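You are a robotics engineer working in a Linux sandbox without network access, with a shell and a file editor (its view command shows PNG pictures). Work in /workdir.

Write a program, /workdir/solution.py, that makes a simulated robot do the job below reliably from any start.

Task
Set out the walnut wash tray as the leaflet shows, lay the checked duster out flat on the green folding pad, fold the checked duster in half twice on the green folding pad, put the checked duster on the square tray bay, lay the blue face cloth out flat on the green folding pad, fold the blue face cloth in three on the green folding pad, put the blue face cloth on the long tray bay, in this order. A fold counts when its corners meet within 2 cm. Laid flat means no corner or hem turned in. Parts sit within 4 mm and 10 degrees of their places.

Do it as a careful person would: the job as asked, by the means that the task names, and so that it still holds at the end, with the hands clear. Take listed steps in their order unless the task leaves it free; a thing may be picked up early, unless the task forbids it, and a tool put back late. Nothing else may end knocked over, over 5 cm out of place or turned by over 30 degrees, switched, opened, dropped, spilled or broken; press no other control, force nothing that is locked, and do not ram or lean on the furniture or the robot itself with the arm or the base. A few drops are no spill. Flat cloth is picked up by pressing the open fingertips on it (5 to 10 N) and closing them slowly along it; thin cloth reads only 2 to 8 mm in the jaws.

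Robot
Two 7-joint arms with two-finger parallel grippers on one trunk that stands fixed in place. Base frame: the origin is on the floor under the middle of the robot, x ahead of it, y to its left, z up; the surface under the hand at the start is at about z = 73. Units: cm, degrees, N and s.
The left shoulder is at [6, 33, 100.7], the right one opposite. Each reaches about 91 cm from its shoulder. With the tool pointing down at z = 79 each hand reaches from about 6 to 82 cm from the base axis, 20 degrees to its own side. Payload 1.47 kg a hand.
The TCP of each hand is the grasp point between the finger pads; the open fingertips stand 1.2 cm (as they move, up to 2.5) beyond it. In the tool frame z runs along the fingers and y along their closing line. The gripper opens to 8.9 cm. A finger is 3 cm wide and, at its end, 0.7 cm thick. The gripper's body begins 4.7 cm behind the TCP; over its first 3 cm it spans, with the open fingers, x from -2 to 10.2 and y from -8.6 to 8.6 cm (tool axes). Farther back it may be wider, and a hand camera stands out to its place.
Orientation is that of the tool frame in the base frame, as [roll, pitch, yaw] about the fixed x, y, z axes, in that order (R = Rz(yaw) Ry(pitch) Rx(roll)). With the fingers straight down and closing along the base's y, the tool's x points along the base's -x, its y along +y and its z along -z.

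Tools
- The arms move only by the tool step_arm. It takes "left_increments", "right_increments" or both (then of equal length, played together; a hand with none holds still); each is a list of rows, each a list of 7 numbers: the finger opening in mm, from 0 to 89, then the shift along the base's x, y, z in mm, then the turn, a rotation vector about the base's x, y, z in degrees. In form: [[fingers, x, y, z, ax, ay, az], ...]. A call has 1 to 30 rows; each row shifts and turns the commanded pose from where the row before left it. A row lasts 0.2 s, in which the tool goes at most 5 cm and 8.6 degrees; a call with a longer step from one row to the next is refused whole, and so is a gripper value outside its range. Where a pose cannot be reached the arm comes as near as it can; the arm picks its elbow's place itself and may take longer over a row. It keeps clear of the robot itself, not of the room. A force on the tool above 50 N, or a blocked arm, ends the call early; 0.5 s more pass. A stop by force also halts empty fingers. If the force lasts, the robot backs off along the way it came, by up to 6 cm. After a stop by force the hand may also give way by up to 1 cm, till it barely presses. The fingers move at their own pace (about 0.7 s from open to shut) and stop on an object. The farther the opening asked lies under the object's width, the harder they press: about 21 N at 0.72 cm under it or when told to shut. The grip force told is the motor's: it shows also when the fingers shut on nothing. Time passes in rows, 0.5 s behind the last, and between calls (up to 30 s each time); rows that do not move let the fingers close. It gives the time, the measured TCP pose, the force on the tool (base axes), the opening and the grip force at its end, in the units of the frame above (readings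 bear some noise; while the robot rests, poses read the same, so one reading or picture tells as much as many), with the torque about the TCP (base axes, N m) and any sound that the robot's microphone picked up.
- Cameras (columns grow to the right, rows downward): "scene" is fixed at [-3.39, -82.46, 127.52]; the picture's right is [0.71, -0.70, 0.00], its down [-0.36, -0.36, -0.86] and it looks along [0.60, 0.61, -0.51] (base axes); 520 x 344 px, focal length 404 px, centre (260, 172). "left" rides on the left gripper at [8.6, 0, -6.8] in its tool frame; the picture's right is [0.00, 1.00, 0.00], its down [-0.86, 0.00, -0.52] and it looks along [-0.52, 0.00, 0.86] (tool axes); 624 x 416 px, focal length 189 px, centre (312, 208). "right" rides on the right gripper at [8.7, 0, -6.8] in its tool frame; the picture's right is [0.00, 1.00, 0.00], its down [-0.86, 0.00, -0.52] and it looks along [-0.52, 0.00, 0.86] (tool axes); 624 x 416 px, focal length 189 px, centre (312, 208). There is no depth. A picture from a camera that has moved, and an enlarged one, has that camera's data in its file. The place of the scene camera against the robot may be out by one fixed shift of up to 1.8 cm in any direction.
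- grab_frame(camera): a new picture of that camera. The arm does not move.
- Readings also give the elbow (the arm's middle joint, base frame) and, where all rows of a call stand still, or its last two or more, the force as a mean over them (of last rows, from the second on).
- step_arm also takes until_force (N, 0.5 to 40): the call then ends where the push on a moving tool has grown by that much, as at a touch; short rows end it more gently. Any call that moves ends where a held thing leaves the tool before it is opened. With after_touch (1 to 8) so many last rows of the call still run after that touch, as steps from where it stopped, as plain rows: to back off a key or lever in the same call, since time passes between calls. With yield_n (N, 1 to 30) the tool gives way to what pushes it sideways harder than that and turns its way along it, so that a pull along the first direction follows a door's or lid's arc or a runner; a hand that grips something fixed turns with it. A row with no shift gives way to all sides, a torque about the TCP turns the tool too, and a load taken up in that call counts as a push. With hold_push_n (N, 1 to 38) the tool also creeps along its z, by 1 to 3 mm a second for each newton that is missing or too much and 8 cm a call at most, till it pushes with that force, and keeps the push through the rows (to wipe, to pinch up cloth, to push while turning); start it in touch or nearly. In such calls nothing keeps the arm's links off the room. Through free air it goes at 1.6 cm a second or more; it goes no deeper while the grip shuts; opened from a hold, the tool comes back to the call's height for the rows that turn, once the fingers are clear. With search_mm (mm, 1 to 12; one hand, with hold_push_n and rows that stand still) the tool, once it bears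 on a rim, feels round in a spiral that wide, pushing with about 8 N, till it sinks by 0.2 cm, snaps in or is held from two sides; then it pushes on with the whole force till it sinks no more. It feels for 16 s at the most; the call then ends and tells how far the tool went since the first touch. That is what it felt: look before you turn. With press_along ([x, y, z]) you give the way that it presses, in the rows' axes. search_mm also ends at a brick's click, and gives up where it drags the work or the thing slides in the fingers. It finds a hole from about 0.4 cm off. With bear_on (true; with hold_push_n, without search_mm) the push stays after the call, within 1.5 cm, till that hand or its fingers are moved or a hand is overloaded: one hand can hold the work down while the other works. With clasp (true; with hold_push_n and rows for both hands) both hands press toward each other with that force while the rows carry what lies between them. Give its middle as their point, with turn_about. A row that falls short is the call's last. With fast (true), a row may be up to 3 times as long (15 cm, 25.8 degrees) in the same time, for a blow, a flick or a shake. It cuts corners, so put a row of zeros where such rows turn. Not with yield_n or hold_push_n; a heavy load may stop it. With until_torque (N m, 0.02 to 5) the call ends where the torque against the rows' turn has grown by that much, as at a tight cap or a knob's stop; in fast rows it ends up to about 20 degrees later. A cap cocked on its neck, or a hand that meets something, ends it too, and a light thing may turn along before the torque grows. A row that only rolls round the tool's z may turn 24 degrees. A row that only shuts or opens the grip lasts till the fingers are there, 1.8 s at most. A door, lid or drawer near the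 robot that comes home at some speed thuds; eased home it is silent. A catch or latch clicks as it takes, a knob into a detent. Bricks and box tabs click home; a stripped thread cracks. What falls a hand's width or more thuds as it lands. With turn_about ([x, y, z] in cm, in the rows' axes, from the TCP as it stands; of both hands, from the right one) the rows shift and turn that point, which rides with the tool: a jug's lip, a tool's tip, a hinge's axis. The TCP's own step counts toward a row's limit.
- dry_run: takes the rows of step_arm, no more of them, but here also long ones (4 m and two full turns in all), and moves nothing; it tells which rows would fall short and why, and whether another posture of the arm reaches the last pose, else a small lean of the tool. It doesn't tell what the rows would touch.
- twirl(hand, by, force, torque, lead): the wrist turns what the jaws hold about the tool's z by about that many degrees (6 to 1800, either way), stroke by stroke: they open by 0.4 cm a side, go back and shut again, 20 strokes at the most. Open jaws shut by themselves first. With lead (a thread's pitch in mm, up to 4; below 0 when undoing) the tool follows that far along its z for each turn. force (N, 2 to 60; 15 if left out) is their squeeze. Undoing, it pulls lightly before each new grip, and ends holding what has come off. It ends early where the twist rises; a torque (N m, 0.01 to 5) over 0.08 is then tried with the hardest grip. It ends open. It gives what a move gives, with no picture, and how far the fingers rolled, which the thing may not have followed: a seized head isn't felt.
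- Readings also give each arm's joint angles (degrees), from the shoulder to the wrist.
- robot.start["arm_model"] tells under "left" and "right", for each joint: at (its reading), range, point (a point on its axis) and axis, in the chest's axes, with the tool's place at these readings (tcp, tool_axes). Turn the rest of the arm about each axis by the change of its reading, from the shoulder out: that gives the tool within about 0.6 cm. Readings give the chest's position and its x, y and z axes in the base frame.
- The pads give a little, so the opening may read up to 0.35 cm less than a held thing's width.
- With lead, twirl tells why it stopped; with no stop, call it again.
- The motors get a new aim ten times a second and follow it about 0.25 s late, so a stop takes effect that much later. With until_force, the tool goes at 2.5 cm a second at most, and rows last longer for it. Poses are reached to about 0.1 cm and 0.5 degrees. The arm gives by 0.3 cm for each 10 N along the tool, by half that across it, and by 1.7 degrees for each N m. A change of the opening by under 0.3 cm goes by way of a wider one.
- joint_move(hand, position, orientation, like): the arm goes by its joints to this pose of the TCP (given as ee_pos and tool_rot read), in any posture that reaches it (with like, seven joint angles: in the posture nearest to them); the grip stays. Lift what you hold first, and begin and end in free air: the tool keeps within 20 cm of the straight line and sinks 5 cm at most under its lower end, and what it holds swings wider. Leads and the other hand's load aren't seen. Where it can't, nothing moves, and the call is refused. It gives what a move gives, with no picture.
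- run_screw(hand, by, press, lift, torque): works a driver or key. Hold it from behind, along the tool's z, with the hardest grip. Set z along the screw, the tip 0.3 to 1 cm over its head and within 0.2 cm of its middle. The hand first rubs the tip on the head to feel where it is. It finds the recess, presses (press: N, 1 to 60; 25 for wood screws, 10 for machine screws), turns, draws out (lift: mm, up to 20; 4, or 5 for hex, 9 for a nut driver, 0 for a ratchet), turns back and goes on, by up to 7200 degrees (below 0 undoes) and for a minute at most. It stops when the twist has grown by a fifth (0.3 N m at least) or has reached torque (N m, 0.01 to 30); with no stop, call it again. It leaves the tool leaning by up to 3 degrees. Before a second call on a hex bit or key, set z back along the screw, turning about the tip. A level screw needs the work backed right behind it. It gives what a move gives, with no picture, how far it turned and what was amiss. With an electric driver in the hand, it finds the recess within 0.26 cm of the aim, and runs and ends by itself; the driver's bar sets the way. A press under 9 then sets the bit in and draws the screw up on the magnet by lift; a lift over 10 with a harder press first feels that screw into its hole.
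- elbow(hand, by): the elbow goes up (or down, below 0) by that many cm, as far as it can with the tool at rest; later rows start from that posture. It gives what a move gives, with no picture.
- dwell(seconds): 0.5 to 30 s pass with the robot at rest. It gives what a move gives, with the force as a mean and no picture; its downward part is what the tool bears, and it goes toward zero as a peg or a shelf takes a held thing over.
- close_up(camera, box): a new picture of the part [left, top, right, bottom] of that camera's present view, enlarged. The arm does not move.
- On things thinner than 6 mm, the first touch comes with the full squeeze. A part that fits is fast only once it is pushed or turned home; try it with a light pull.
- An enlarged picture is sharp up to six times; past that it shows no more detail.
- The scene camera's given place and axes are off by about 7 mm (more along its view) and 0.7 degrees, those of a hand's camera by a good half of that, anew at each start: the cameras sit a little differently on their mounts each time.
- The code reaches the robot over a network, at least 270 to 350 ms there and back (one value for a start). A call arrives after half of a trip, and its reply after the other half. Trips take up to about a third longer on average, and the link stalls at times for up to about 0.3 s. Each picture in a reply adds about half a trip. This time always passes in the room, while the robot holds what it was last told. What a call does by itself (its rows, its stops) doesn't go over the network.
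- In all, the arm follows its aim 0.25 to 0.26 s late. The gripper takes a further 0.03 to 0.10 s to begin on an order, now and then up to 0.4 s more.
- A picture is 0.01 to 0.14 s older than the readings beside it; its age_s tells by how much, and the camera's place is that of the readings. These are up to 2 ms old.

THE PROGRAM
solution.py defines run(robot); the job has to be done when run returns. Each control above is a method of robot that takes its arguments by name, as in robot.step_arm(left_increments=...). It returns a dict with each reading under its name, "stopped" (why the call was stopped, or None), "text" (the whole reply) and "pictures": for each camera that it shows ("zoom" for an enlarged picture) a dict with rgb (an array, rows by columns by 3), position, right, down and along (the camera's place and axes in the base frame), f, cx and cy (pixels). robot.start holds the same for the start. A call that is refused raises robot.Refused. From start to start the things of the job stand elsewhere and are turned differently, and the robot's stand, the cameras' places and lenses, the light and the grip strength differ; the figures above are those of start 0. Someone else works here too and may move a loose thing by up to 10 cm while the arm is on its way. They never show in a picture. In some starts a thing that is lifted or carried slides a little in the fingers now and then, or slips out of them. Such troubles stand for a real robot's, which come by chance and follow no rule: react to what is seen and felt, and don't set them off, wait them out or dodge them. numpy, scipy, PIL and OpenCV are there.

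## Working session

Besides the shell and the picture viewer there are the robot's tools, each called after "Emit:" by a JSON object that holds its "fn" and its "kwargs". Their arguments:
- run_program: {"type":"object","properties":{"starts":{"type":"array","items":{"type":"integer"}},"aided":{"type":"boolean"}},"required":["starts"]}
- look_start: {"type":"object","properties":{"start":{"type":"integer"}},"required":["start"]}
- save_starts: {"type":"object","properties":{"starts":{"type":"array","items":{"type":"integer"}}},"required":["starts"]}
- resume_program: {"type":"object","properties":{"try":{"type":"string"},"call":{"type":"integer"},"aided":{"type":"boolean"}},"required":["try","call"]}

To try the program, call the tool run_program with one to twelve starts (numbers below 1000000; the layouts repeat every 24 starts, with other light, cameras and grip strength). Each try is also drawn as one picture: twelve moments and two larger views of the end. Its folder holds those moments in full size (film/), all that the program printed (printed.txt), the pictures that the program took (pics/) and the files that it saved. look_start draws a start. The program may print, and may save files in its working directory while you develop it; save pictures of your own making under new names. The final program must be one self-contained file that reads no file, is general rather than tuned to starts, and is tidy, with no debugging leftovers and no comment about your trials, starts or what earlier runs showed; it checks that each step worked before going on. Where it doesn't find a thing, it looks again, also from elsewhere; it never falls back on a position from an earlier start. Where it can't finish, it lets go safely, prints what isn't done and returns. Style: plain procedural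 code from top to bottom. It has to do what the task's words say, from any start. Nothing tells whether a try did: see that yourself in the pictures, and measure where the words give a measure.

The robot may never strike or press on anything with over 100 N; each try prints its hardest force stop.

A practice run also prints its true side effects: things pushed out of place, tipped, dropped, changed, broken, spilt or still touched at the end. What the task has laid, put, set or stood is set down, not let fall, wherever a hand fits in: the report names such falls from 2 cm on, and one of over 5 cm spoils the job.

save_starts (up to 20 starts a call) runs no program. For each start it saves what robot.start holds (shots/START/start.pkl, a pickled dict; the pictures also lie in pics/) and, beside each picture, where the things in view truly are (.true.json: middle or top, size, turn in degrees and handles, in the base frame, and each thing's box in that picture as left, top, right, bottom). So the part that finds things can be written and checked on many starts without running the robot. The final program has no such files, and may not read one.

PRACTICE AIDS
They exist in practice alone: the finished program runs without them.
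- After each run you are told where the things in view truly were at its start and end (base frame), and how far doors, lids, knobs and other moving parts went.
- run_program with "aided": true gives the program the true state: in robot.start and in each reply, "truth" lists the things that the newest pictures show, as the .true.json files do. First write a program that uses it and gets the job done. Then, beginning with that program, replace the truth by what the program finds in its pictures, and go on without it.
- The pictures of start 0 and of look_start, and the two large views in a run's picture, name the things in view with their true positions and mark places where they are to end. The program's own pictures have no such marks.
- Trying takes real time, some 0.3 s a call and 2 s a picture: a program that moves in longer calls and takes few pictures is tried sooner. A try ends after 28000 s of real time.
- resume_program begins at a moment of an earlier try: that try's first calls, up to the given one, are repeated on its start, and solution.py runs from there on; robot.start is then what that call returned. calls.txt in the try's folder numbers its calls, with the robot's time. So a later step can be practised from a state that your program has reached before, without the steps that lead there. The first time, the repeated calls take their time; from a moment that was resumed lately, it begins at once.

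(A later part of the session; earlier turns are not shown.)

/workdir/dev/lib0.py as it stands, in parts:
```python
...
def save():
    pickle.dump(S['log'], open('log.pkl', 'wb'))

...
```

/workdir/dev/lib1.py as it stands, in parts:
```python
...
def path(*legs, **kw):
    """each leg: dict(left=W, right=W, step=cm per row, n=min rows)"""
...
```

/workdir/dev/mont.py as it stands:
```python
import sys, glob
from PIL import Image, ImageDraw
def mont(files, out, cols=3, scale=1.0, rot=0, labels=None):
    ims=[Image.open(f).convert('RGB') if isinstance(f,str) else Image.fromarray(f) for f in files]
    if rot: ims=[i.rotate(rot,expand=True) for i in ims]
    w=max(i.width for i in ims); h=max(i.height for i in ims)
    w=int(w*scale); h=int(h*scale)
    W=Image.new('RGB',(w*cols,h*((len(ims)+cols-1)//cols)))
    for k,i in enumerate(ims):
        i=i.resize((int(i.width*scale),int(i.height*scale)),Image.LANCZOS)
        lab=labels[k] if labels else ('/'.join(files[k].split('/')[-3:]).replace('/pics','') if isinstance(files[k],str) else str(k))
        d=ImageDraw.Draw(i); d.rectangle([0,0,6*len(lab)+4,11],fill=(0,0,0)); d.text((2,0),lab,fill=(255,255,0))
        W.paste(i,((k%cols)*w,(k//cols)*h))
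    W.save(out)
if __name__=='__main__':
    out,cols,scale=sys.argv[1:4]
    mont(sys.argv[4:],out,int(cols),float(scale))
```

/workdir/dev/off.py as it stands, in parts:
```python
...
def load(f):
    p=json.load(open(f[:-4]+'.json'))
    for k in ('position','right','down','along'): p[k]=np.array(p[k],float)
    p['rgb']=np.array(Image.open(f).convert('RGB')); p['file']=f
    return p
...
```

Emit:
{"fn": "run_program", "kwargs": {"starts": [4492,1807,5112,8587,3398,7973,6483,1787,8282,1457]}}

```text
start 4492: the program ran to its end; ended at 1160 s after 436 calls; force stops 0; side effects: none; picture: runs/033_start4492/film.png
truly, at the start (base frame, cm): white soap dish middle [68.6, 9.7, 74.2], turned 95.0 degrees; lilac guest soap middle [70.3, -6.7, 74.2], turned 148.0 degrees; teal tooth mug middle [71.3, -29.8, 77.2], turned 175.0 degrees; green shampoo bottle middle [67.8, -20.2, 76.6], turned -129.0 degrees; orange shower gel bottle middle [67.0, -39.1, 76.6], turned -18.0 degrees; pink lotion bottle middle [73.1, 1.2, 76.6], turned 86.0 degrees; checked duster middle [40.0, 30.1, 75.2]; green folding pad top [45.5, -1.5, 73.3], turned 90.0 degrees; square tray bay top [39.3, -31.2, 73.6], turned 90.0 degrees; blue face cloth middle [65.7, 31.2, 74.9]; long tray bay top [45.5, -46.6, 73.6], turned 90.0 degrees; walnut wash tray middle [45.5, -37.5, 73.9], turned -90.0 degrees
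truly, at the end (base frame, cm): white soap dish middle [57.7, -27.1, 74.8], turned 90.0 degrees; lilac guest soap middle [57.7, -27.0, 76.0], turned 90.0 degrees; teal tooth mug middle [57.6, -37.1, 77.8], turned 177.0 degrees; green shampoo bottle middle [51.2, -25.0, 77.2], turned -89.0 degrees; orange shower gel bottle middle [51.3, -31.2, 77.2], turned -93.0 degrees; pink lotion bottle middle [51.4, -37.4, 77.2], turned -93.0 degrees; checked duster middle [39.7, -30.6, 74.1]; green folding pad top [45.5, -1.5, 73.3], turned 90.0 degrees; square tray bay top [39.3, -31.2, 73.6], turned 90.0 degrees; blue face cloth middle [45.7, -46.9, 74.3]; long tray bay top [45.5, -46.6, 73.6], turned 90.0 degrees; walnut wash tray middle [45.5, -37.5, 73.9], turned -90.0 degrees

start 1807: the program ran to its end; ended at 1315 s after 513 calls; force stops 0; side effects: none; picture: runs/033_start1807/film.png
truly, at the start (base frame, cm): white soap dish middle [70.5, 9.1, 74.2], turned 20.0 degrees; lilac guest soap middle [72.4, 22.7, 74.2], turned -38.0 degrees; teal tooth mug middle [72.5, -7.2, 77.2], turned -80.0 degrees; green shampoo bottle middle [67.2, -22.6, 76.6], turned -173.0 degrees; orange shower gel bottle middle [70.0, -39.1, 76.6], turned -28.0 degrees; pink lotion bottle middle [66.6, -16.7, 76.6], turned 102.0 degrees; checked duster middle [37.4, 34.1, 74.8]; green folding pad top [45.5, 3.5, 73.3], turned 90.0 degrees; square tray bay top [39.3, -26.2, 73.6], turned 90.0 degrees; blue face cloth middle [57.0, 33.1, 75.1]; long tray bay top [45.5, -41.6, 73.6], turned 90.0 degrees; walnut wash tray middle [45.5, -32.5, 73.9], turned -90.0 degrees
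truly, at the end (base frame, cm): white soap dish middle [57.7, -22.1, 74.8], turned 90.0 degrees; lilac guest soap middle [57.7, -22.0, 76.0], turned -90.0 degrees; teal tooth mug middle [57.5, -32.1, 77.8], turned -78.0 degrees; green shampoo bottle middle [51.4, -20.1, 77.2], turned -92.0 degrees; orange shower gel bottle middle [51.3, -26.3, 77.2], turned -91.0 degrees; pink lotion bottle middle [51.4, -32.3, 77.2], turned -90.0 degrees; checked duster middle [39.4, -25.8, 74.1]; green folding pad top [45.5, 3.5, 73.3], turned 90.0 degrees; square tray bay top [39.3, -26.2, 73.6], turned 90.0 degrees; blue face cloth middle [45.6, -41.8, 74.2]; long tray bay top [45.5, -41.6, 73.6], turned 90.0 degrees; walnut wash tray middle [45.5, -32.5, 73.9], turned -90.0 degrees

start 5112: the program ran to its end; ended at 1904 s after 731 calls; force stops 0; side effects: none; picture: runs/033_start5112/film.png
truly, at the start (base frame, cm): white soap dish middle [74.2, -0.9, 74.2], turned -75.0 degrees; lilac guest soap middle [70.5, 12.4, 74.2], turned 88.0 degrees; teal tooth mug middle [73.8, -13.5, 77.2], turned -121.0 degrees; green shampoo bottle middle [72.5, -29.0, 76.6], turned -93.0 degrees; orange shower gel bottle middle [74.1, -38.0, 76.6], turned 12.0 degrees; pink lotion bottle middle [71.8, -22.5, 76.6], turned 65.0 degrees; checked duster middle [43.1, 19.0, 74.8]; green folding pad top [50.5, -11.5, 73.3], turned 90.0 degrees; square tray bay top [44.3, -41.2, 73.6], turned 90.0 degrees; blue face cloth middle [63.1, 24.0, 75.3]; long tray bay top [50.5, -56.6, 73.6], turned 90.0 degrees; walnut wash tray middle [50.5, -47.5, 73.9], turned -90.0 degrees
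truly, at the end (base frame, cm): white soap dish middle [61.1, -35.3, 74.8], turned -93.0 degrees; lilac guest soap middle [61.1, -35.3, 76.0], turned 87.0 degrees; teal tooth mug middle [60.6, -45.2, 77.8], turned -128.0 degrees; green shampoo bottle middle [54.9, -32.9, 77.2], turned -87.0 degrees; orange shower gel bottle middle [54.5, -39.1, 77.2], turned -90.0 degrees; pink lotion bottle middle [54.2, -45.3, 77.2], turned -90.0 degrees; checked duster middle [42.7, -37.9, 74.1]; green folding pad top [50.5, -11.5, 73.3], turned 90.0 degrees; square tray bay top [42.5, -38.4, 73.6], turned 87.0 degrees; blue face cloth middle [45.7, -51.7, 74.4]; long tray bay top [48.0, -54.1, 73.6], turned 87.0 degrees; walnut wash tray middle [48.5, -45.0, 73.9], turned -93.0 degrees

start 8587: the program ran to its end; ended at 1220 s after 471 calls; force stops 0; side effects: none; picture: runs/033_start8587/film.png
truly, at the start (base frame, cm): white soap dish middle [68.2, 0.9, 74.2], turned -165.0 degrees; lilac guest soap middle [67.9, 26.4, 74.2], turned -59.0 degrees; teal tooth mug middle [71.0, 15.2, 77.2], turned -16.0 degrees; green shampoo bottle middle [73.9, -27.3, 76.6], turned 2.0 degrees; orange shower gel bottle middle [72.1, -13.6, 76.6], turned -161.0 degrees; pink lotion bottle middle [65.1, -16.4, 76.6], turned -96.0 degrees; checked duster middle [41.6, 30.8, 74.8]; green folding pad top [45.5, 3.5, 73.3], turned 90.0 degrees; square tray bay top [39.3, -26.2, 73.6], turned 90.0 degrees; blue face cloth middle [59.3, 32.1, 75.1]; long tray bay top [45.5, -41.6, 73.6], turned 90.0 degrees; walnut wash tray middle [45.5, -32.5, 73.9], turned -90.0 degrees
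truly, at the end (base frame, cm): white soap dish middle [57.5, -22.0, 74.8], turned -90.0 degrees; lilac guest soap middle [57.5, -21.9, 76.0], turned -90.0 degrees; teal tooth mug middle [57.5, -31.8, 77.8], turned -16.0 degrees; green shampoo bottle middle [51.2, -19.9, 77.2], turned -86.0 degrees; orange shower gel bottle middle [51.4, -26.1, 77.2], turned -88.0 degrees; pink lotion bottle middle [51.4, -32.3, 77.2], turned -91.0 degrees; checked duster middle [39.1, -25.2, 74.1]; green folding pad top [45.5, 3.5, 73.3], turned 90.0 degrees; square tray bay top [39.3, -26.2, 73.6], turned 90.0 degrees; blue face cloth middle [45.4, -41.2, 74.4]; long tray bay top [45.5, -41.6, 73.6], turned 90.0 degrees; walnut wash tray middle [45.5, -32.5, 73.9], turned -90.0 degrees

start 3398: the program ran to its end; ended at 1771 s after 665 calls; force stops 0; side effects: none; picture: runs/033_start3398/film.png
truly, at the start (base frame, cm): white soap dish middle [74.2, 4.4, 74.2], turned -113.0 degrees; lilac guest soap middle [75.4, 16.3, 74.2], turned 169.0 degrees; teal tooth mug middle [74.2, -10.6, 77.2], turned 7.0 degrees; green shampoo bottle middle [77.3, -26.3, 76.6], turned -173.0 degrees; orange shower gel bottle middle [69.6, -25.8, 76.6], turned -89.0 degrees; pink lotion bottle middle [67.4, 18.5, 76.6], turned -92.0 degrees; checked duster middle [45.5, 18.9, 75.3]; green folding pad top [50.5, -1.5, 73.3], turned 90.0 degrees; square tray bay top [44.3, -31.2, 73.6], turned 90.0 degrees; blue face cloth middle [65.4, 30.6, 74.7]; long tray bay top [50.5, -46.6, 73.6], turned 90.0 degrees; walnut wash tray middle [50.5, -37.5, 73.9], turned -90.0 degrees
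truly, at the end (base frame, cm): white soap dish middle [62.6, -27.0, 74.8], turned -90.0 degrees; lilac guest soap middle [62.7, -26.8, 76.0], turned 90.0 degrees; teal tooth mug middle [62.6, -36.9, 77.8], turned 6.0 degrees; green shampoo bottle middle [56.4, -25.0, 77.2], turned -91.0 degrees; orange shower gel bottle middle [56.3, -31.2, 77.2], turned -88.0 degrees; pink lotion bottle middle [56.3, -37.3, 77.2], turned -91.0 degrees; checked duster middle [45.0, -30.2, 74.1]; green folding pad top [50.5, -1.5, 73.3], turned 90.0 degrees; square tray bay top [44.3, -31.2, 73.6], turned 90.0 degrees; blue face cloth middle [51.2, -46.7, 74.4]; long tray bay top [50.5, -46.6, 73.6], turned 90.0 degrees; walnut wash tray middle [50.5, -37.5, 73.9], turned -90.0 degrees

start 7973: the program ran to its end; ended at 2197 s after 830 calls; force stops 1, the hardest at 50 N; side effects: none; picture: runs/033_start7973/film.png
truly, at the start (base frame, cm): white soap dish middle [63.7, -1.0, 74.2], turned -78.0 degrees; lilac guest soap middle [64.8, 14.9, 74.2], turned -172.0 degrees; teal tooth mug middle [64.5, -15.6, 77.2], turned -166.0 degrees; green shampoo bottle middle [67.9, -23.6, 76.6], turned 143.0 degrees; orange shower gel bottle middle [59.9, -36.1, 76.6], turned -115.0 degrees; pink lotion bottle middle [71.8, -34.2, 76.6], turned -104.0 degrees; checked duster middle [27.2, 24.7, 74.5]; green folding pad top [40.5, -1.5, 73.3], turned 90.0 degrees; square tray bay top [34.3, -31.2, 73.6], turned 90.0 degrees; blue face cloth middle [50.0, 35.5, 74.9]; long tray bay top [40.5, -46.6, 73.6], turned 90.0 degrees; walnut wash tray middle [40.5, -37.5, 73.9], turned -90.0 degrees
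truly, at the end (base frame, cm): white soap dish middle [52.6, -27.0, 74.8], turned -90.0 degrees; lilac guest soap middle [52.8, -27.0, 76.0], turned -90.0 degrees; teal tooth mug middle [52.4, -36.9, 77.8], turned -166.0 degrees; green shampoo bottle middle [46.4, -24.9, 77.2], turned -92.0 degrees; orange shower gel bottle middle [46.4, -31.2, 77.2], turned -89.0 degrees; pink lotion bottle middle [46.4, -37.3, 77.2], turned -92.0 degrees; checked duster middle [34.5, -30.4, 74.1]; green folding pad top [40.5, -1.5, 73.3], turned 90.0 degrees; square tray bay top [34.3, -31.2, 73.6], turned 90.0 degrees; blue face cloth middle [40.0, -46.4, 74.3]; long tray bay top [40.5, -46.6, 73.6], turned 90.0 degrees; walnut wash tray middle [40.5, -37.5, 73.9], turned -90.0 degrees
Not done: a corner of the blue face cloth stays turned in

start 6483: the program ran to its end; ended at 2290 s after 914 calls; force stops 0; side effects: none; picture: runs/033_start6483/film.png
truly, at the start (base frame, cm): white soap dish middle [71.1, -2.7, 74.2], turned -87.0 degrees; lilac guest soap middle [70.3, 11.2, 74.2], turned 56.0 degrees; teal tooth mug middle [68.9, -14.0, 77.2], turned -161.0 degrees; green shampoo bottle middle [69.6, -42.3, 76.6], turned -92.0 degrees; orange shower gel bottle middle [70.7, -27.0, 76.6], turned 104.0 degrees; pink lotion bottle middle [75.4, -37.1, 76.6], turned -172.0 degrees; checked duster middle [35.9, 15.7, 75.4]; green folding pad top [45.5, -6.5, 73.3], turned 90.0 degrees; square tray bay top [39.3, -36.2, 73.6], turned 90.0 degrees; blue face cloth middle [58.1, 25.8, 75.0]; long tray bay top [45.5, -51.6, 73.6], turned 90.0 degrees; walnut wash tray middle [45.5, -42.5, 73.9], turned -90.0 degrees
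truly, at the end (base frame, cm): white soap dish middle [57.5, -32.1, 74.8], turned -90.0 degrees; lilac guest soap middle [57.3, -32.0, 76.0], turned 90.0 degrees; teal tooth mug middle [57.6, -41.8, 77.8], turned -161.0 degrees; green shampoo bottle middle [51.3, -30.0, 77.2], turned -91.0 degrees; orange shower gel bottle middle [51.2, -36.1, 77.2], turned -86.0 degrees; pink lotion bottle middle [51.2, -42.3, 77.2], turned -90.0 degrees; checked duster middle [39.7, -35.2, 74.0]; green folding pad top [45.5, -6.5, 73.3], turned 90.0 degrees; square tray bay top [39.2, -36.2, 73.6], turned 90.0 degrees; blue face cloth middle [44.4, -50.4, 74.4]; long tray bay top [45.5, -51.6, 73.6], turned 90.0 degrees; walnut wash tray middle [45.5, -42.5, 73.9], turned -90.0 degrees

start 1787: the program ran to its end; ended at 1267 s after 502 calls; force stops 0; side effects: none; picture: runs/033_start1787/film.png
truly, at the start (base frame, cm): white soap dish middle [65.4, 15.7, 74.2], turned 30.0 degrees; lilac guest soap middle [64.9, 26.6, 74.2], turned -21.0 degrees; teal tooth mug middle [68.0, 0.3, 77.2], turned 16.0 degrees; green shampoo bottle middle [63.5, -16.7, 76.6], turned -123.0 degrees; orange shower gel bottle middle [67.7, -27.8, 76.6], turned 117.0 degrees; pink lotion bottle middle [66.9, -8.4, 76.6], turned 116.0 degrees; checked duster middle [36.3, 31.2, 75.1]; green folding pad top [40.5, 8.5, 73.3], turned 90.0 degrees; square tray bay top [34.3, -21.2, 73.6], turned 90.0 degrees; blue face cloth middle [57.0, 39.1, 75.1]; long tray bay top [40.5, -36.6, 73.6], turned 90.0 degrees; walnut wash tray middle [40.5, -27.5, 73.9], turned -90.0 degrees
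truly, at the end (base frame, cm): white soap dish middle [52.6, -17.1, 74.8], turned 90.0 degrees; lilac guest soap middle [52.6, -16.9, 76.0], turned -90.0 degrees; teal tooth mug middle [52.5, -26.8, 77.8], turned 16.0 degrees; green shampoo bottle middle [46.4, -14.9, 77.2], turned -91.0 degrees; orange shower gel bottle middle [46.4, -21.1, 77.2], turned -90.0 degrees; pink lotion bottle middle [46.4, -27.3, 77.2], turned -95.0 degrees; checked duster middle [34.1, -20.1, 74.1]; green folding pad top [40.5, 8.5, 73.3], turned 90.0 degrees; square tray bay top [34.3, -21.2, 73.6], turned 90.0 degrees; blue face cloth middle [40.6, -36.4, 74.4]; long tray bay top [40.5, -36.6, 73.6], turned 90.0 degrees; walnut wash tray middle [40.5, -27.5, 73.9], turned -90.0 degrees

start 8282: the program ran to its end; ended at 2190 s after 833 calls; force stops 0; side effects: none; picture: runs/033_start8282/film.png
truly, at the start (base frame, cm): white soap dish middle [68.3, 12.1, 74.2], turned -98.0 degrees; lilac guest soap middle [62.5, 27.7, 74.2], turned 56.0 degrees; teal tooth mug middle [66.5, -12.3, 77.2], turned -39.0 degrees; green shampoo bottle middle [65.5, -20.2, 76.6], turned -61.0 degrees; orange shower gel bottle middle [61.4, -5.0, 76.6], turned 177.0 degrees; pink lotion bottle middle [65.6, 3.7, 76.6], turned 81.0 degrees; checked duster middle [27.2, 39.6, 75.0]; green folding pad top [40.5, 8.5, 73.3], turned 90.0 degrees; square tray bay top [34.3, -21.2, 73.6], turned 90.0 degrees; blue face cloth middle [45.9, 36.1, 74.8]; long tray bay top [40.5, -36.6, 73.6], turned 90.0 degrees; walnut wash tray middle [40.5, -27.5, 73.9], turned -90.0 degrees
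truly, at the end (base frame, cm): white soap dish middle [52.5, -17.1, 74.8], turned -90.0 degrees; lilac guest soap middle [52.4, -17.2, 76.0], turned 90.0 degrees; teal tooth mug middle [52.5, -27.1, 77.8], turned -40.0 degrees; green shampoo bottle middle [46.3, -15.1, 77.2], turned -90.0 degrees; orange shower gel bottle middle [46.2, -21.3, 77.2], turned -89.0 degrees; pink lotion bottle middle [46.2, -27.5, 77.2], turned -93.0 degrees; checked duster middle [34.5, -20.6, 74.0]; green folding pad top [40.5, 8.5, 73.3], turned 90.0 degrees; square tray bay top [34.2, -21.2, 73.6], turned 90.0 degrees; blue face cloth middle [40.8, -36.7, 74.4]; long tray bay top [40.5, -36.6, 73.6], turned 90.0 degrees; walnut wash tray middle [40.5, -27.5, 73.9], turned -90.0 degrees
Not done: a corner of the blue face cloth stays turned in

start 1457: the program ran to its end; ended at 2190 s after 842 calls; force stops 0; side effects: none; picture: runs/033_start1457/film.png
truly, at the start (base frame, cm): white soap dish middle [69.6, -1.7, 74.2], turned 0.0 degrees; lilac guest soap middle [71.6, 7.9, 74.2], turned -128.0 degrees; teal tooth mug middle [69.8, -14.4, 77.2], turned -2.0 degrees; green shampoo bottle middle [68.1, -32.2, 76.6], turned 118.0 degrees; orange shower gel bottle middle [70.5, -22.8, 76.6], turned -29.0 degrees; pink lotion bottle middle [69.5, -41.0, 76.6], turned 132.0 degrees; checked duster middle [38.2, 17.5, 75.0]; green folding pad top [45.5, -6.5, 73.3], turned 90.0 degrees; square tray bay top [39.3, -36.2, 73.6], turned 90.0 degrees; blue face cloth middle [61.2, 28.8, 74.7]; long tray bay top [45.5, -51.6, 73.6], turned 90.0 degrees; walnut wash tray middle [45.5, -42.5, 73.9], turned -90.0 degrees
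truly, at the end (base frame, cm): white soap dish middle [57.4, -32.0, 74.8], turned 90.0 degrees; lilac guest soap middle [57.6, -32.0, 76.0], turned -90.0 degrees; teal tooth mug middle [57.6, -42.0, 77.8], turned 0.0 degrees; green shampoo bottle middle [51.3, -30.0, 77.2], turned -86.0 degrees; orange shower gel bottle middle [51.2, -36.1, 77.2], turned -88.0 degrees; pink lotion bottle middle [51.3, -42.3, 77.2], turned -84.0 degrees; checked duster middle [39.3, -35.5, 74.2]; green folding pad top [45.5, -6.5, 73.3], turned 90.0 degrees; square tray bay top [39.2, -36.2, 73.6], turned 90.0 degrees; blue face cloth middle [44.8, -50.4, 74.4]; long tray bay top [45.5, -51.6, 73.6], turned 90.0 degrees; walnut wash tray middle [45.5, -42.5, 73.9], turned -90.0 degrees
Not done: the corners of the blue face cloth do not meet
```

```bash
cd /workdir; cat dev/mm.py; for d in runs/033_*; do echo $d $(ls $d/pics/*.png | wc -l) $(ls $d/pics/*.png | tail -5 | xargs -n1 basename); cat $d/printed.txt; done; tail -30 runs/033_start4492/calls.txt | cut -c1-140
```

```text
#!/usr/bin/env python3
"""mm.py cols scale run:idx,idx,a-b ...   (indices count the pngs of a run; negative from the end)"""
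import sys,glob,os
sys.path.insert(0,'/workdir/dev')
from mont import mont
out='/workdir/dev/m.png'
if os.path.exists(out): os.remove(out)
fs=[]
for a in sys.argv[3:]:
    if a.endswith('.png'):
        if os.path.exists(a): fs.append(a)
        continue
    run,ix=a.split(':'); r,s=run.split('/')
    F=sorted(glob.glob(f'/workdir/runs/{int(r):03d}_start{s}/pics/*.png'),key=lambda f:(int(os.path.basename(f).split('_')[0]),f))
    for i in ix.split(','):
        if '~' in i: a,b=i.split('~'); fs+=F[int(a):int(b) if b else None]
        elif -len(F)<=int(i)<len(F): fs.append(F[int(i)])
mont(fs,out,int(sys.argv[1]),float(sys.argv[2]))
runs/033_start1457 179 888_zoom.png 900_zoom.png 902_zoom.png 904_zoom.png 906_zoom.png
Not done: the corners of the blue face cloth do not meet
runs/033_start1787 107 536_zoom.png 550_zoom.png 552_zoom.png 554_zoom.png 556_zoom.png
runs/033_start1807 109 548_zoom.png 562_zoom.png 564_zoom.png 566_zoom.png 568_zoom.png
runs/033_start3398 140 718_zoom.png 720_zoom.png 722_zoom.png 724_zoom.png 725_zoom.png
runs/033_start4492 98 467_zoom.png 480_zoom.png 482_zoom.png 484_zoom.png 486_zoom.png
runs/033_start5112 141 774_zoom.png 786_zoom.png 788_zoom.png 790_zoom.png 792_zoom.png
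runs/033_start6483 216 960_zoom.png 973_zoom.png 975_zoom.png 977_zoom.png 979_zoom.png
runs/033_start7973 169 887_zoom.png 889_zoom.png 891_zoom.png 893_zoom.png 894_zoom.png
Not done: a corner of the blue face cloth stays turned in
runs/033_start8282 161 879_zoom.png 891_zoom.png 893_zoom.png 895_zoom.png 897_zoom.png
Not done: a corner of the blue face cloth stays turned in
runs/033_start8587 103 517_zoom.png 519_zoom.png 521_zoom.png 523_zoom.png 524_zoom.png
407 1085.3 s step_arm
408 1090.1 s step_arm
409 1090.4 s close_up
410 1094.1 s step_arm
411 1097.5 s step_arm
412 1097.8 s close_up
413 1099.9 s step_arm
414 1100.2 s close_up
415 1105.8 s step_arm
416 1110.0 s step_arm
417 1115.7 s step_arm
418 1119.3 s step_arm
419 1124.2 s step_arm
420 1127.4 s step_arm
421 1130.4 s step_arm
422 1132.2 s step_arm
423 1139.2 s step_arm
424 1140.9 s step_arm
425 1144.5 s step_arm
426 1144.9 s close_up
427 1146.7 s step_arm
428 1147.0 s close_up
429 1150.1 s step_arm
430 1150.4 s close_up
431 1152.5 s step_arm
432 1152.8 s close_up
433 1154.6 s step_arm
434 1155.6 s step_arm
435 1156.7 s step_arm
436 1160.0 s step_arm
```

```bash
cd /workdir; sed -n '/^def look_in_bay/,/^def time_used/p;/^def find_cloth/,/^# ----/p' solution.py | head -70; sed -n '/^# -* laying cloth out flat/,/^# -* folding/p' solution.py
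```

```text
def find_cloth(cloth, shift=(0, 0)):
    """The cloth's outline from straight above. It is looked for first at the shift from the pad, then all over the table."""
    for shift in (shift, (2, 26), (16, 30), (0, 0), (-4, -32), (18, 0), (4, 48)):
        point = state['pad'][:2] + shift
        for _ in range(3):
            line = look_at(cloth, point)
            if line is None or area(line) < 40:
                break
            if abs(line - point).max() < 19:
                return line
            point = (line.min(0) + line.max(0)) / 2
        else:
            return line
    raise Trouble('the %s was not found' % cloth)


# ---------------------------------------------------------------- handling cloth
def look_in_bay(cloth, bay):
    line = look_at(cloth, bay_middle(bay), 74.2, 16)
    if line is None:
        raise Trouble('the %s is not seen on its bay' % cloth)
    return line


def draw_into_square_bay(cloth, line):
    """The right hand lifts the duster's second crease and leads it round a bend and over the tray's rim, the hems trailing."""
    ends, normal = hem_facing(quadrangle(line), -AHEAD)
    first, ahead = ends.mean(0) - 2.5 * normal, direction(state['tray'][2] - 90)
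    last = bay_middle(SQUARE_BAY) + 4.8 * ahead
    turns = np.linspace(heading(normal) % 360, state['tray'][2] + 270, 7)
    bend = np.array([9.3 * direction(turn) - 8.5 * left_of(direction(turn)) for turn in turns])
    bend += first - bend[0]
    bend += normal * max((bend[-1] - last) @ left_of(ahead), 0)

    def pose(point, height, lean=(0, 0), turn=turns[-1]):
        return {'right': tips('right', point, height, turn - 90, lean)}

    pinch(lambda height: pose(first, height, turn=turns[0]), 40, {'right': normal}, 0.5)
    move(*[{**pose(point, 4.5, turn=turn), 'step': 1.2} for point, turn in zip([first, *bend], [turns[0], *turns])])
    if not holds_cloth('right'):
        raise Trouble('the %s was not caught' % cloth)
    move({**pose(last - 14 * ahead, 5.5), 'step': 1.5}, {**pose(last - 2 * ahead, 5.5), 'step': 1.5})
    lay_crease(pose, last, ahead, 1.5, 30)


def facing(middle, height, span, angle, lean, aside, slant):
    """Goals for the hands facing each other, the right hand at that angle from the left one, each set aside and leaning outward.
    The left one slants, to keep its wrist from under the right arm."""
    way, yaw = direction(angle), nearest_turn(angle + 90, 135, 180)
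    return {h: tips(h, middle - SIDE[h] * span / 2 * way + aside[h] * left_of(way), height, yaw, SIDE[h] * lean[h] * way,
                    -slant * (h == 'left')) for h in HANDS}


def plan_sling(span):
    """The hands' middle, angle, leans and side-steps for laying the strip, which lands a little to their right, in the long bay.
    If that is far for the left hand, it takes its end further left and stops as near as it can: the last value is by how much it stays short."""
    for short in np.arange(0, 20, 0.3):
        shift, aside = min(short, 1.6), {'left': np.clip(short - 1.6, 0, 2.2), 'right': 0}
        swing = short - shift - aside['left']
        end, turn = bay_middle(LONG_BAY) + [0.4 - 0.8 * shift, 0.5 + shift + swing / 2], state['tray'][2] - math.degrees(swing / span)
        lean = {'left': 7 + 3 * shift + 2 * swing, 'right': 15}
        point, yaw, tilt, _ = facing(end, 1.2, span, turn, lean, aside, SLANT)['left']
        if stretch('left', point, np.r_[yaw, tilt]) < LONGEST + 1.5:
            break
    return end, turn, lean, aside, swing


def nudge_tray(by):
    """The right hand's open fingers take the tray's far outer corner between them, and push it by so much."""
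    yaw, z = 135 + state['tray'][2], TABLE_Z + 0.6 + finger_reach(5)
# ---------------------------------------------------------------- laying cloth out flat

def hanging_place():
    return np.array([min(state['pad'][0] - 3, 42), state['pad'][1], 122.0])


def inward(hand, lean):
    return 0, -SIDE[hand] * lean


def against_tray(line):
    return line[:, 1].min() < state['tray'][1] + TRAY_HALF + 1.7


def spot_clear_of_walls(line):
    """Where, and at what yaw, a cloth in or against the tray can be pinched without catching a wall or meeting a part."""
    across = [(x, y, 180) for y in range(-10, 34) for x in range(-12, -3 if y < 24 else 16)
              if min(abs(y - wall) for wall in (SQUARE_BAY[2], TRAY_HALF)) > 4.5]
    along = [(x, y, 90) for y in range(-12, -7) for x in range(-10, 11)] + [(x, y, 90) for y in range(-30, -18) for x in range(-12, 22)]
    x, y, yaw = max(across + along, key=lambda grip: depth_in(line, placed(state['tray'], grip[:2])) + (grip[2] == 180))
    return placed(state['tray'], (x, y)), yaw


def pick_up_heap(line):
    """A hand takes the heap, if it can near its outermost lobe, and holds it up over the pad. Returns that hand."""
    pad, hand = state['pad'][:2], 'left' if line[:, 1].mean() > state['pad'][1] - 15 else 'right'
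    reach = np.linalg.norm(line - line.mean(0), axis=1) - 100 * (line[:, 0] < max(pad[0] - PAD_HALF, 27))
    lobe = line[np.argmax(reach)]
    way = unit(line[np.linalg.norm(line - lobe, axis=1) < 6].mean(0) - lobe)
    spot, opening = lobe + 4 * way, 60
    yaw = yaw_to_close_along(hand, spot, left_of(way), 180 + 45 * SIDE[hand])
    if spot[1] < state['tray'][1] + TRAY_HALF + 8:
        (spot, yaw), opening = spot_clear_of_walls(line), 45
    pinch(lambda height: {hand: tips(hand, spot, height, yaw)}, opening)
    move({hand: goal(at(spot, 104 if hand == 'left' else 114))}, {hand: goal(hanging_place(), OUTWARD[hand], inward(hand, 35))})
    shake_out(hand)
    return hand


def lowest_pixel(pic, cloth, top):
    """The lowest point in the picture of the cloth that hangs from the top."""
    ray = rays(pic, all_pixels(pic))
    mask = cloth_mask(pic, cloth, abs(pic['position'][0] + ray[..., 0] * (top[1] - pic['position'][1]) / ray[..., 1] - top[0]) < 16)
    if mask is None:
        raise Trouble('the hanging cloth is not seen')
    slope = ray[mask, 2] / np.abs(ray[mask, 1])
    return all_pixels(pic)[mask][slope < slope.min() + 1.5 / pic['f']].mean(0)


def take_lowest_point(hand, cloth, deeper):
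    """The hand takes the lowest point of the cloth that hangs from the other. Returns the hanging length."""
    side, top = SIDE[hand], place(OTHER[hand])
    attitude = OUTWARD[hand], inward(hand, 70)
    move({hand: goal([top[0], top[1] + 22 * side, 98], *attitude, 89)})
    pic = picture(hand)
    ray = rays(pic, lowest_pixel(pic, cloth, top))
    height = max(pic['position'][2] + ray[2] * (top[1] - pic['position'][1]) / ray[1] + 5.5, 91)
    pics = []
    for shift in (-7, 7):
        move({hand: goal([top[0] + shift, top[1] + 15 * side, height])})
        pics.append(picture(hand))
    tip = triangulate(pics, [lowest_pixel(pic, cloth, top) for pic in pics])
    if norm((tip - top)[:2]) > 16 or not 9 + max(side * (top[1] - tip[1]), 0) < top[2] - tip[2] < 42:
        raise Trouble('the lowest point of the cloth is not clear')
    fingers = axes(hand)[:, 2]
    spot = tip + (0.7 + 0.6 * deeper) * UP + (deeper - 0.5) * fingers
    move({hand: goal(spot - 8 * fingers, grip=80)}, {hand: goal(spot), 'step': 3}, {hand: goal(grip=0), 'rows': 5})
    return norm(tip - top)


def hand_over(hand):
    """The hand that holds the low end goes up, while the other comes down and, unless that end has slipped, lets go.
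    Returns the hand that is then free."""
    giver, start, top = OTHER[hand], place(hand), hanging_place()
    span, legs = 0.85 * norm(start - place(giver)), []
    for part, angle in ((0.5, 55), (1, 110)):
        point = start + (top - start) * part
        apart = span * np.array([0, SIDE[giver] * math.sin(math.radians(angle)), math.cos(math.radians(angle))])
        legs.append({hand: goal(point, lean=inward(hand, 70 - 35 * part)), 'step': 4,
                     giver: goal(point + apart, lean=inward(giver, 35))})
    move(*legs)
    free = giver if holds_cloth(hand) else hand
    move({free: goal(grip=70), 'rows': 3}, {free: goal(top + [0, 26 * SIDE[free], -5]), OTHER[free]: goal(top)})
    shake_out(OTHER[free])
    return free


def take_opposite_corners(cloth, holder):
    """The hands take the lowest point in turn, until the cloth hangs at the length of its diagonal."""
    hand, taken, missed = OTHER[holder], 0, 0
    while missed < 3:
        if not holds_cloth(OTHER[hand]):
            raise Trouble('the cloth is not in the jaws')
        length = take_lowest_point(hand, cloth, 1.5 * missed)
        if not holds_cloth(hand):
            missed += 1
            move({hand: goal(grip=89), 'rows': 3}, {hand: goal(place(hand) + [0, 9 * SIDE[hand], 2])})
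            continue
        taken, missed = taken + 1, 0
        if (taken > 1 and length > 1.05 * CLOTH_SIZE[cloth]) or taken == 4:
            return
        hand = hand_over(hand)
    raise Trouble('no corner was caught')


def take_apex(cloth, span):
    """Lays the cloth as a triangle from its diagonal, and the right hand goes over to the apex. Returns the taut span."""
    pad, size = state['pad'][:2], CLOTH_SIZE[cloth]
    end = np.array([max(pad[0] - 12, 33), pad[1]])
    move(*draw_down(lambda xy, height: abreast(xy, height, span, splay=20), end, -AHEAD, 0.6 * size, 4),
         {**abreast(end, 0.5, span, splay=20), 'step': 2})
    move({'right': goal(grip=40), 'rows': 3}, {'right': goal(place('right') + [0, -3, 8])})
    for inset, opening in ((2.0, 45), (2.8, 55), (3.5, 60)):
        move({'right': viewpoint(at(pad + [1, -6], PAD_Z), 32, OUTWARD['right'], 15)})
        line = outline(close_up('right', at(pad + [1, 0], PAD_Z), 20), cloth)
        found = [] if line is None else corners(line)
        found = [k for k in found if norm(k['point'] - place('left')[:2]) > 0.6 * size]
        if not found or not holds_cloth('left'):
            raise Trouble('no corner shows')
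        apex = max(found, key=lambda k: k['point'][0] - 2 * k['flaw'])
        spot = line[apex['index']] + inset * (apex['on'] + apex['back'])
        yaw = yaw_to_close_along('right', spot, apex['back'], 90)
        pinch(lambda height: {'right': tips('right', spot, height, yaw)}, opening)
        move(shifted(at(unit(place('left')[:2] - spot), 3), ['right']))
        if jaws('right') > 0.12:
            break
        let_go(['right'], 0 * AHEAD)
    else:
        raise Trouble('the corner was not caught')
    span = norm(place('left') - place('right'))
    move(shifted(10 * UP), abreast(hanging_place()[:2], size + 6, span))
    return draw_taut()


def lay_from_hem(cloth, span, ahead):
    """Lays out the cloth that hangs from two neighbouring corners."""
    hang = CLOTH_SIZE[cloth] - BITE
    end = np.maximum(work_place() + ahead * (hang - CLOTH_SIZE[cloth] / 2 + 3), [29, -np.inf])
    move(abreast(hanging_place()[:2], hang + 7, span))
    shake(HANDS)
    if not holds_cloth(*HANDS):
        raise Trouble('a corner slipped')
    move(*draw_down(lambda xy, height: abreast(xy, height, span), end, ahead, hang), {**abreast(end, 0.5, span), 'step': 1})
    let_go(HANDS, ahead)
    return ahead


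def lay_from_heap(cloth, line):
    """Finds two neighbouring corners of the heap and lays the cloth out from them. Returns the direction of laying."""
    state['flip'] = {hand: 0 for hand in HANDS}
    take_opposite_corners(cloth, pick_up_heap(line))
    low = min(HANDS, key=lambda h: place(h)[2])
    span, middle = norm(place('left') - place('right')), at(state['pad'][:2] + [4, 0], 105)
    apart = span * np.array([0, 0.33 * SIDE[low], -0.3])
    move({low: goal(middle + apart, lean=inward(low, 50)), OTHER[low]: goal(middle - apart, lean=inward(OTHER[low], 30))})
    span = take_apex(cloth, span - 2)
    if span > 1.05 * CLOTH_SIZE[cloth]:
        span = take_apex(cloth, span)
    return lay_from_hem(cloth, span, AHEAD)


def best_hem(cloth, line):
    """The ends and the outward normal of the straight edge that looks most like a whole hem, or None.
    Hems at the sides, which are awkward for two hands, count for less."""
    size, best = CLOTH_SIZE[cloth], None
    for first, last in itertools.permutations(corners(line), 2):
        ends = np.array([first['point'], last['point']])
        length, way = norm(ends[1] - ends[0]), unit(ends[1] - ends[0])
        between = np.roll(line, -first['index'], 0)[:(last['index'] - first['index']) % len(line)]
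        bow = np.abs(cross(between - ends[0], way)).max()
        flaw = min(first['flaw'], 4) + min(last['flaw'], 4) + bow + 0.6 * abs(length - size) + 1.5 * abs(way @ AHEAD)
        if 0.65 * size < length < 1.08 * size and bow < 2.5 and min(first['flaw'], last['flaw']) < 3 and (best is None or flaw < best[0]):
            best = flaw, ends, -left_of(way)
    return best and best[1:]


def lay_again(cloth, line, ends, normal, face):
    """Takes the cloth up by the ends of a hem and lays it out again, with face -1 the other way up. Returns the direction of laying."""
    way = unit(ends[1] - ends[0])
    spots = [next((end + sign * way * inset for inset in np.arange(1.8, 6, 0.3)
                   if depth_in(line, end + sign * way * inset - 3.6 * normal) > 1.2), end + sign * way * 6) - BITE * normal
             for end, sign in zip(ends, (1, -1))]
    room = all(norm(kept_on_pad(spot, normal, 4.5) - spot) < 0.8 for spot in spots)
    spots = [kept_on_pad(spot, normal, 4.5 if room else 3) for spot in spots]
    middle, span, angle = stand_abreast(spots, 90 - 20 * np.sign(np.mean(ends, 0)[1]), 180)
    pinch(lambda height: abreast(middle, height, span, angle), 45, room and dict.fromkeys(HANDS, normal))
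    move(abreast(middle - 2 * normal, 4, span, angle))
    if not holds_cloth(*HANDS):
        raise Trouble('the hem was not caught')
    move(*[abreast(hanging_place()[:2], CLOTH_SIZE[cloth] + 2, span, turned) for turned in np.linspace(angle, 90, 4)])
    return lay_from_hem(cloth, draw_taut(), face * AHEAD * np.sign(direction(angle - 90) @ normal))


def draw_smooth(cloth, line, way):
    """Presses the fingertips on the ends of the hem that faces that way and draws the cloth along, which smooths what trails."""
    spots, normal = hem_facing(quadrangle(line), way)
    spots = [next((spot - back * normal for back in np.arange(0, 4, 0.1) if depth_in(line, spot - back * normal) > 1.9), spot)
             for spot in drawn_in(spots, 2.4)]
    middle, span, angle = stand_abreast(spots)
    end = state['pad'][:2] + way * np.clip((middle - state['pad'][:2]) @ way + 3, CLOTH_SIZE[cloth] / 2 - 0.6, PAD_HALF - 2.9)
    lean = -AHEAD * np.clip(2.5 * (36 - end[0]), 0, 22)
    approach(lambda height: abreast(middle, height, span, angle, lean), 0)
    move({**shifted(0), 'rows': 3}, {**abreast(end, 0.7, span + 0.6, 90, lean), 'step': 0.6}, hold_push_n=5)
    move(shifted(8 * UP))


def wipe(hand, spot, way, length, prefer):
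    """The shut fingertips press on the cloth at the spot, and one stays there while the other wipes so far that way."""
    yaw = yaw_to_close_along(hand, spot, way, prefer)
    approach(lambda height: {hand: tips(hand, spot, height, yaw)}, 0)
    stroke = [with_grip({hand: tips(hand, spot + gap / 2 * way, 0.7, yaw)}, 10 * gap) for gap in np.linspace(0, length, 18)[1:]]
    move({**shifted(0, [hand]), 'rows': 4}, *stroke, {'rows': 2}, hold_push_n=8)
    move(shifted(8 * UP, [hand]))


def turn_out(line):
    """Opens the largest dog-ear by wiping outward over it."""
    quad = quadrangle(line)
    gaps = corner_gaps(line, quad)
    corner, inset = quad[gaps.argmax()], min(2 * gaps.max() + 3, 8.3)
    outward, hand = unit(corner - quad.mean(0)), 'left' if corner[1] > state['pad'][1] else 'right'
    wipe(hand, corner - inset * outward, outward, inset - 0.5, 180 + 20 * SIDE[hand])


def fits(line, length, width, slack):
    """Whether the outline is a rectangle of that size, with whole corners."""
    quad = quadrangle(line)
    sides = side_lengths(quad)
    misfit = min(abs(np.roll(sides, k) - [length, width, length, width]).max() for k in (0, 1))
    return misfit < slack and corner_gaps(line, quad).max() < slack


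def lay_flat(cloth, line):
    """Works on the cloth until its outline is whole, on the pad. Returns the outline."""
    ahead, before, face, worth_drawing, wiped = AHEAD, 0, 1, [], False
    while time_used() < 1.5:
        covered, on_the_pad = area(line) / np.prod(FLAT_SIDES[cloth]), abs(line - state['pad'][:2]).max() < PAD_HALF + 0.5
        if fits(line, *FLAT_SIDES[cloth], 0.7 + 0.45 * time_used()) and covered > 0.97 - 0.012 * time_used() and on_the_pad:
            return line
        if time_used() > 0.9 and fits(line, *FLAT_SIDES[cloth], 2.5 * time_used()) and covered > 1.07 - 0.13 * time_used() and on_the_pad:
            print('Not done: a corner of the %s stays turned in' % cloth)
            return line
        try:
            wiped = not wiped and covered > 0.95 and on_the_pad and 1 < corner_gaps(line, quadrangle(line)).max() < 3.6
            if wiped:
                turn_out(line)
            elif worth_drawing and covered > worth_drawing.pop(0) and not against_tray(line):
                ahead = -ahead
                draw_smooth(cloth, line, ahead)
            else:
                hem = covered > max(0.53, min(before + 0.03, 0.8)) and not against_tray(line) and best_hem(cloth, line)
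                before, face, worth_drawing = covered if hem else 0, -face if hem else face, []
                ahead = lay_again(cloth, line, *hem, face) if hem else lay_from_heap(cloth, line)
                worth_drawing = [0.86, 0.95, 0.965]
        except MISHAPS as trouble:
            put_down_anyhow()
        line = find_cloth(cloth)
    raise Trouble('the %s would not lie flat' % cloth)


# ---------------------------------------------------------------- folding, and into the tray
```

```bash
cd /workdir; python3 - <<'E'
import glob,os,json,sys,numpy as np,cv2
from PIL import Image,ImageDraw
S=[4492,1807,5112,8587,3398,7973,6483,1787,8282,1457]
tray={4492:(45.5,-37.5),1807:(45.5,-32.5),5112:(48.5,-45),8587:(45.5,-32.5),3398:(50.5,-37.5),7973:(40.5,-37.5),6483:(45.5,-42.5),1787:(40.5,-27.5),8282:(40.5,-27.5),1457:(45.5,-42.5)}
W=Image.new('RGB',(4*500,3*500))
for k,s in enumerate(S):
    F=sorted(glob.glob(f'runs/033_start{s}/pics/*.png'),key=lambda f:int(os.path.basename(f).split('_')[0]))
    f=F[-4] if s in (3398,7973,8587) else F[-3]
    j=json.load(open(f[:-4]+'.json'))
    if k==0: print(j, Image.open(f).size)
    im=Image.open(f).convert('RGB'); w,h=im.size; m=min(w,h)
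    im=im.crop(((w-m)//2,(h-m)//2,(w+m)//2,(h+m)//2)).resize((500,500)); ImageDraw.Draw(im).text((4,4),str(s)+' '+os.path.basename(f),fill='yellow')
    W.paste(im,(k%4*500,k//4*500))
W.save('dev/m.png')
W=Image.new('RGB',(3*640,4*400))
for k,s in enumerate(S):
    W.paste(Image.open(f'runs/033_start{s}/film.png').convert('RGB').crop((640,600,1280,1000)),(k%3*640,k//3*400))
W.save('dev/e.png')
E
```

```text
{'position': [45.45, -37.6, 109.85], 'right': [0.0013, -1.0, -0.0014], 'down': [-0.9617, -0.0016, 0.2742], 'along': [-0.2742, 0.001, -0.9617], 'f': 342.3, 'cx': 312.9, 'cy': 311.1, 'age_s': 0.103} (624, 416)
```

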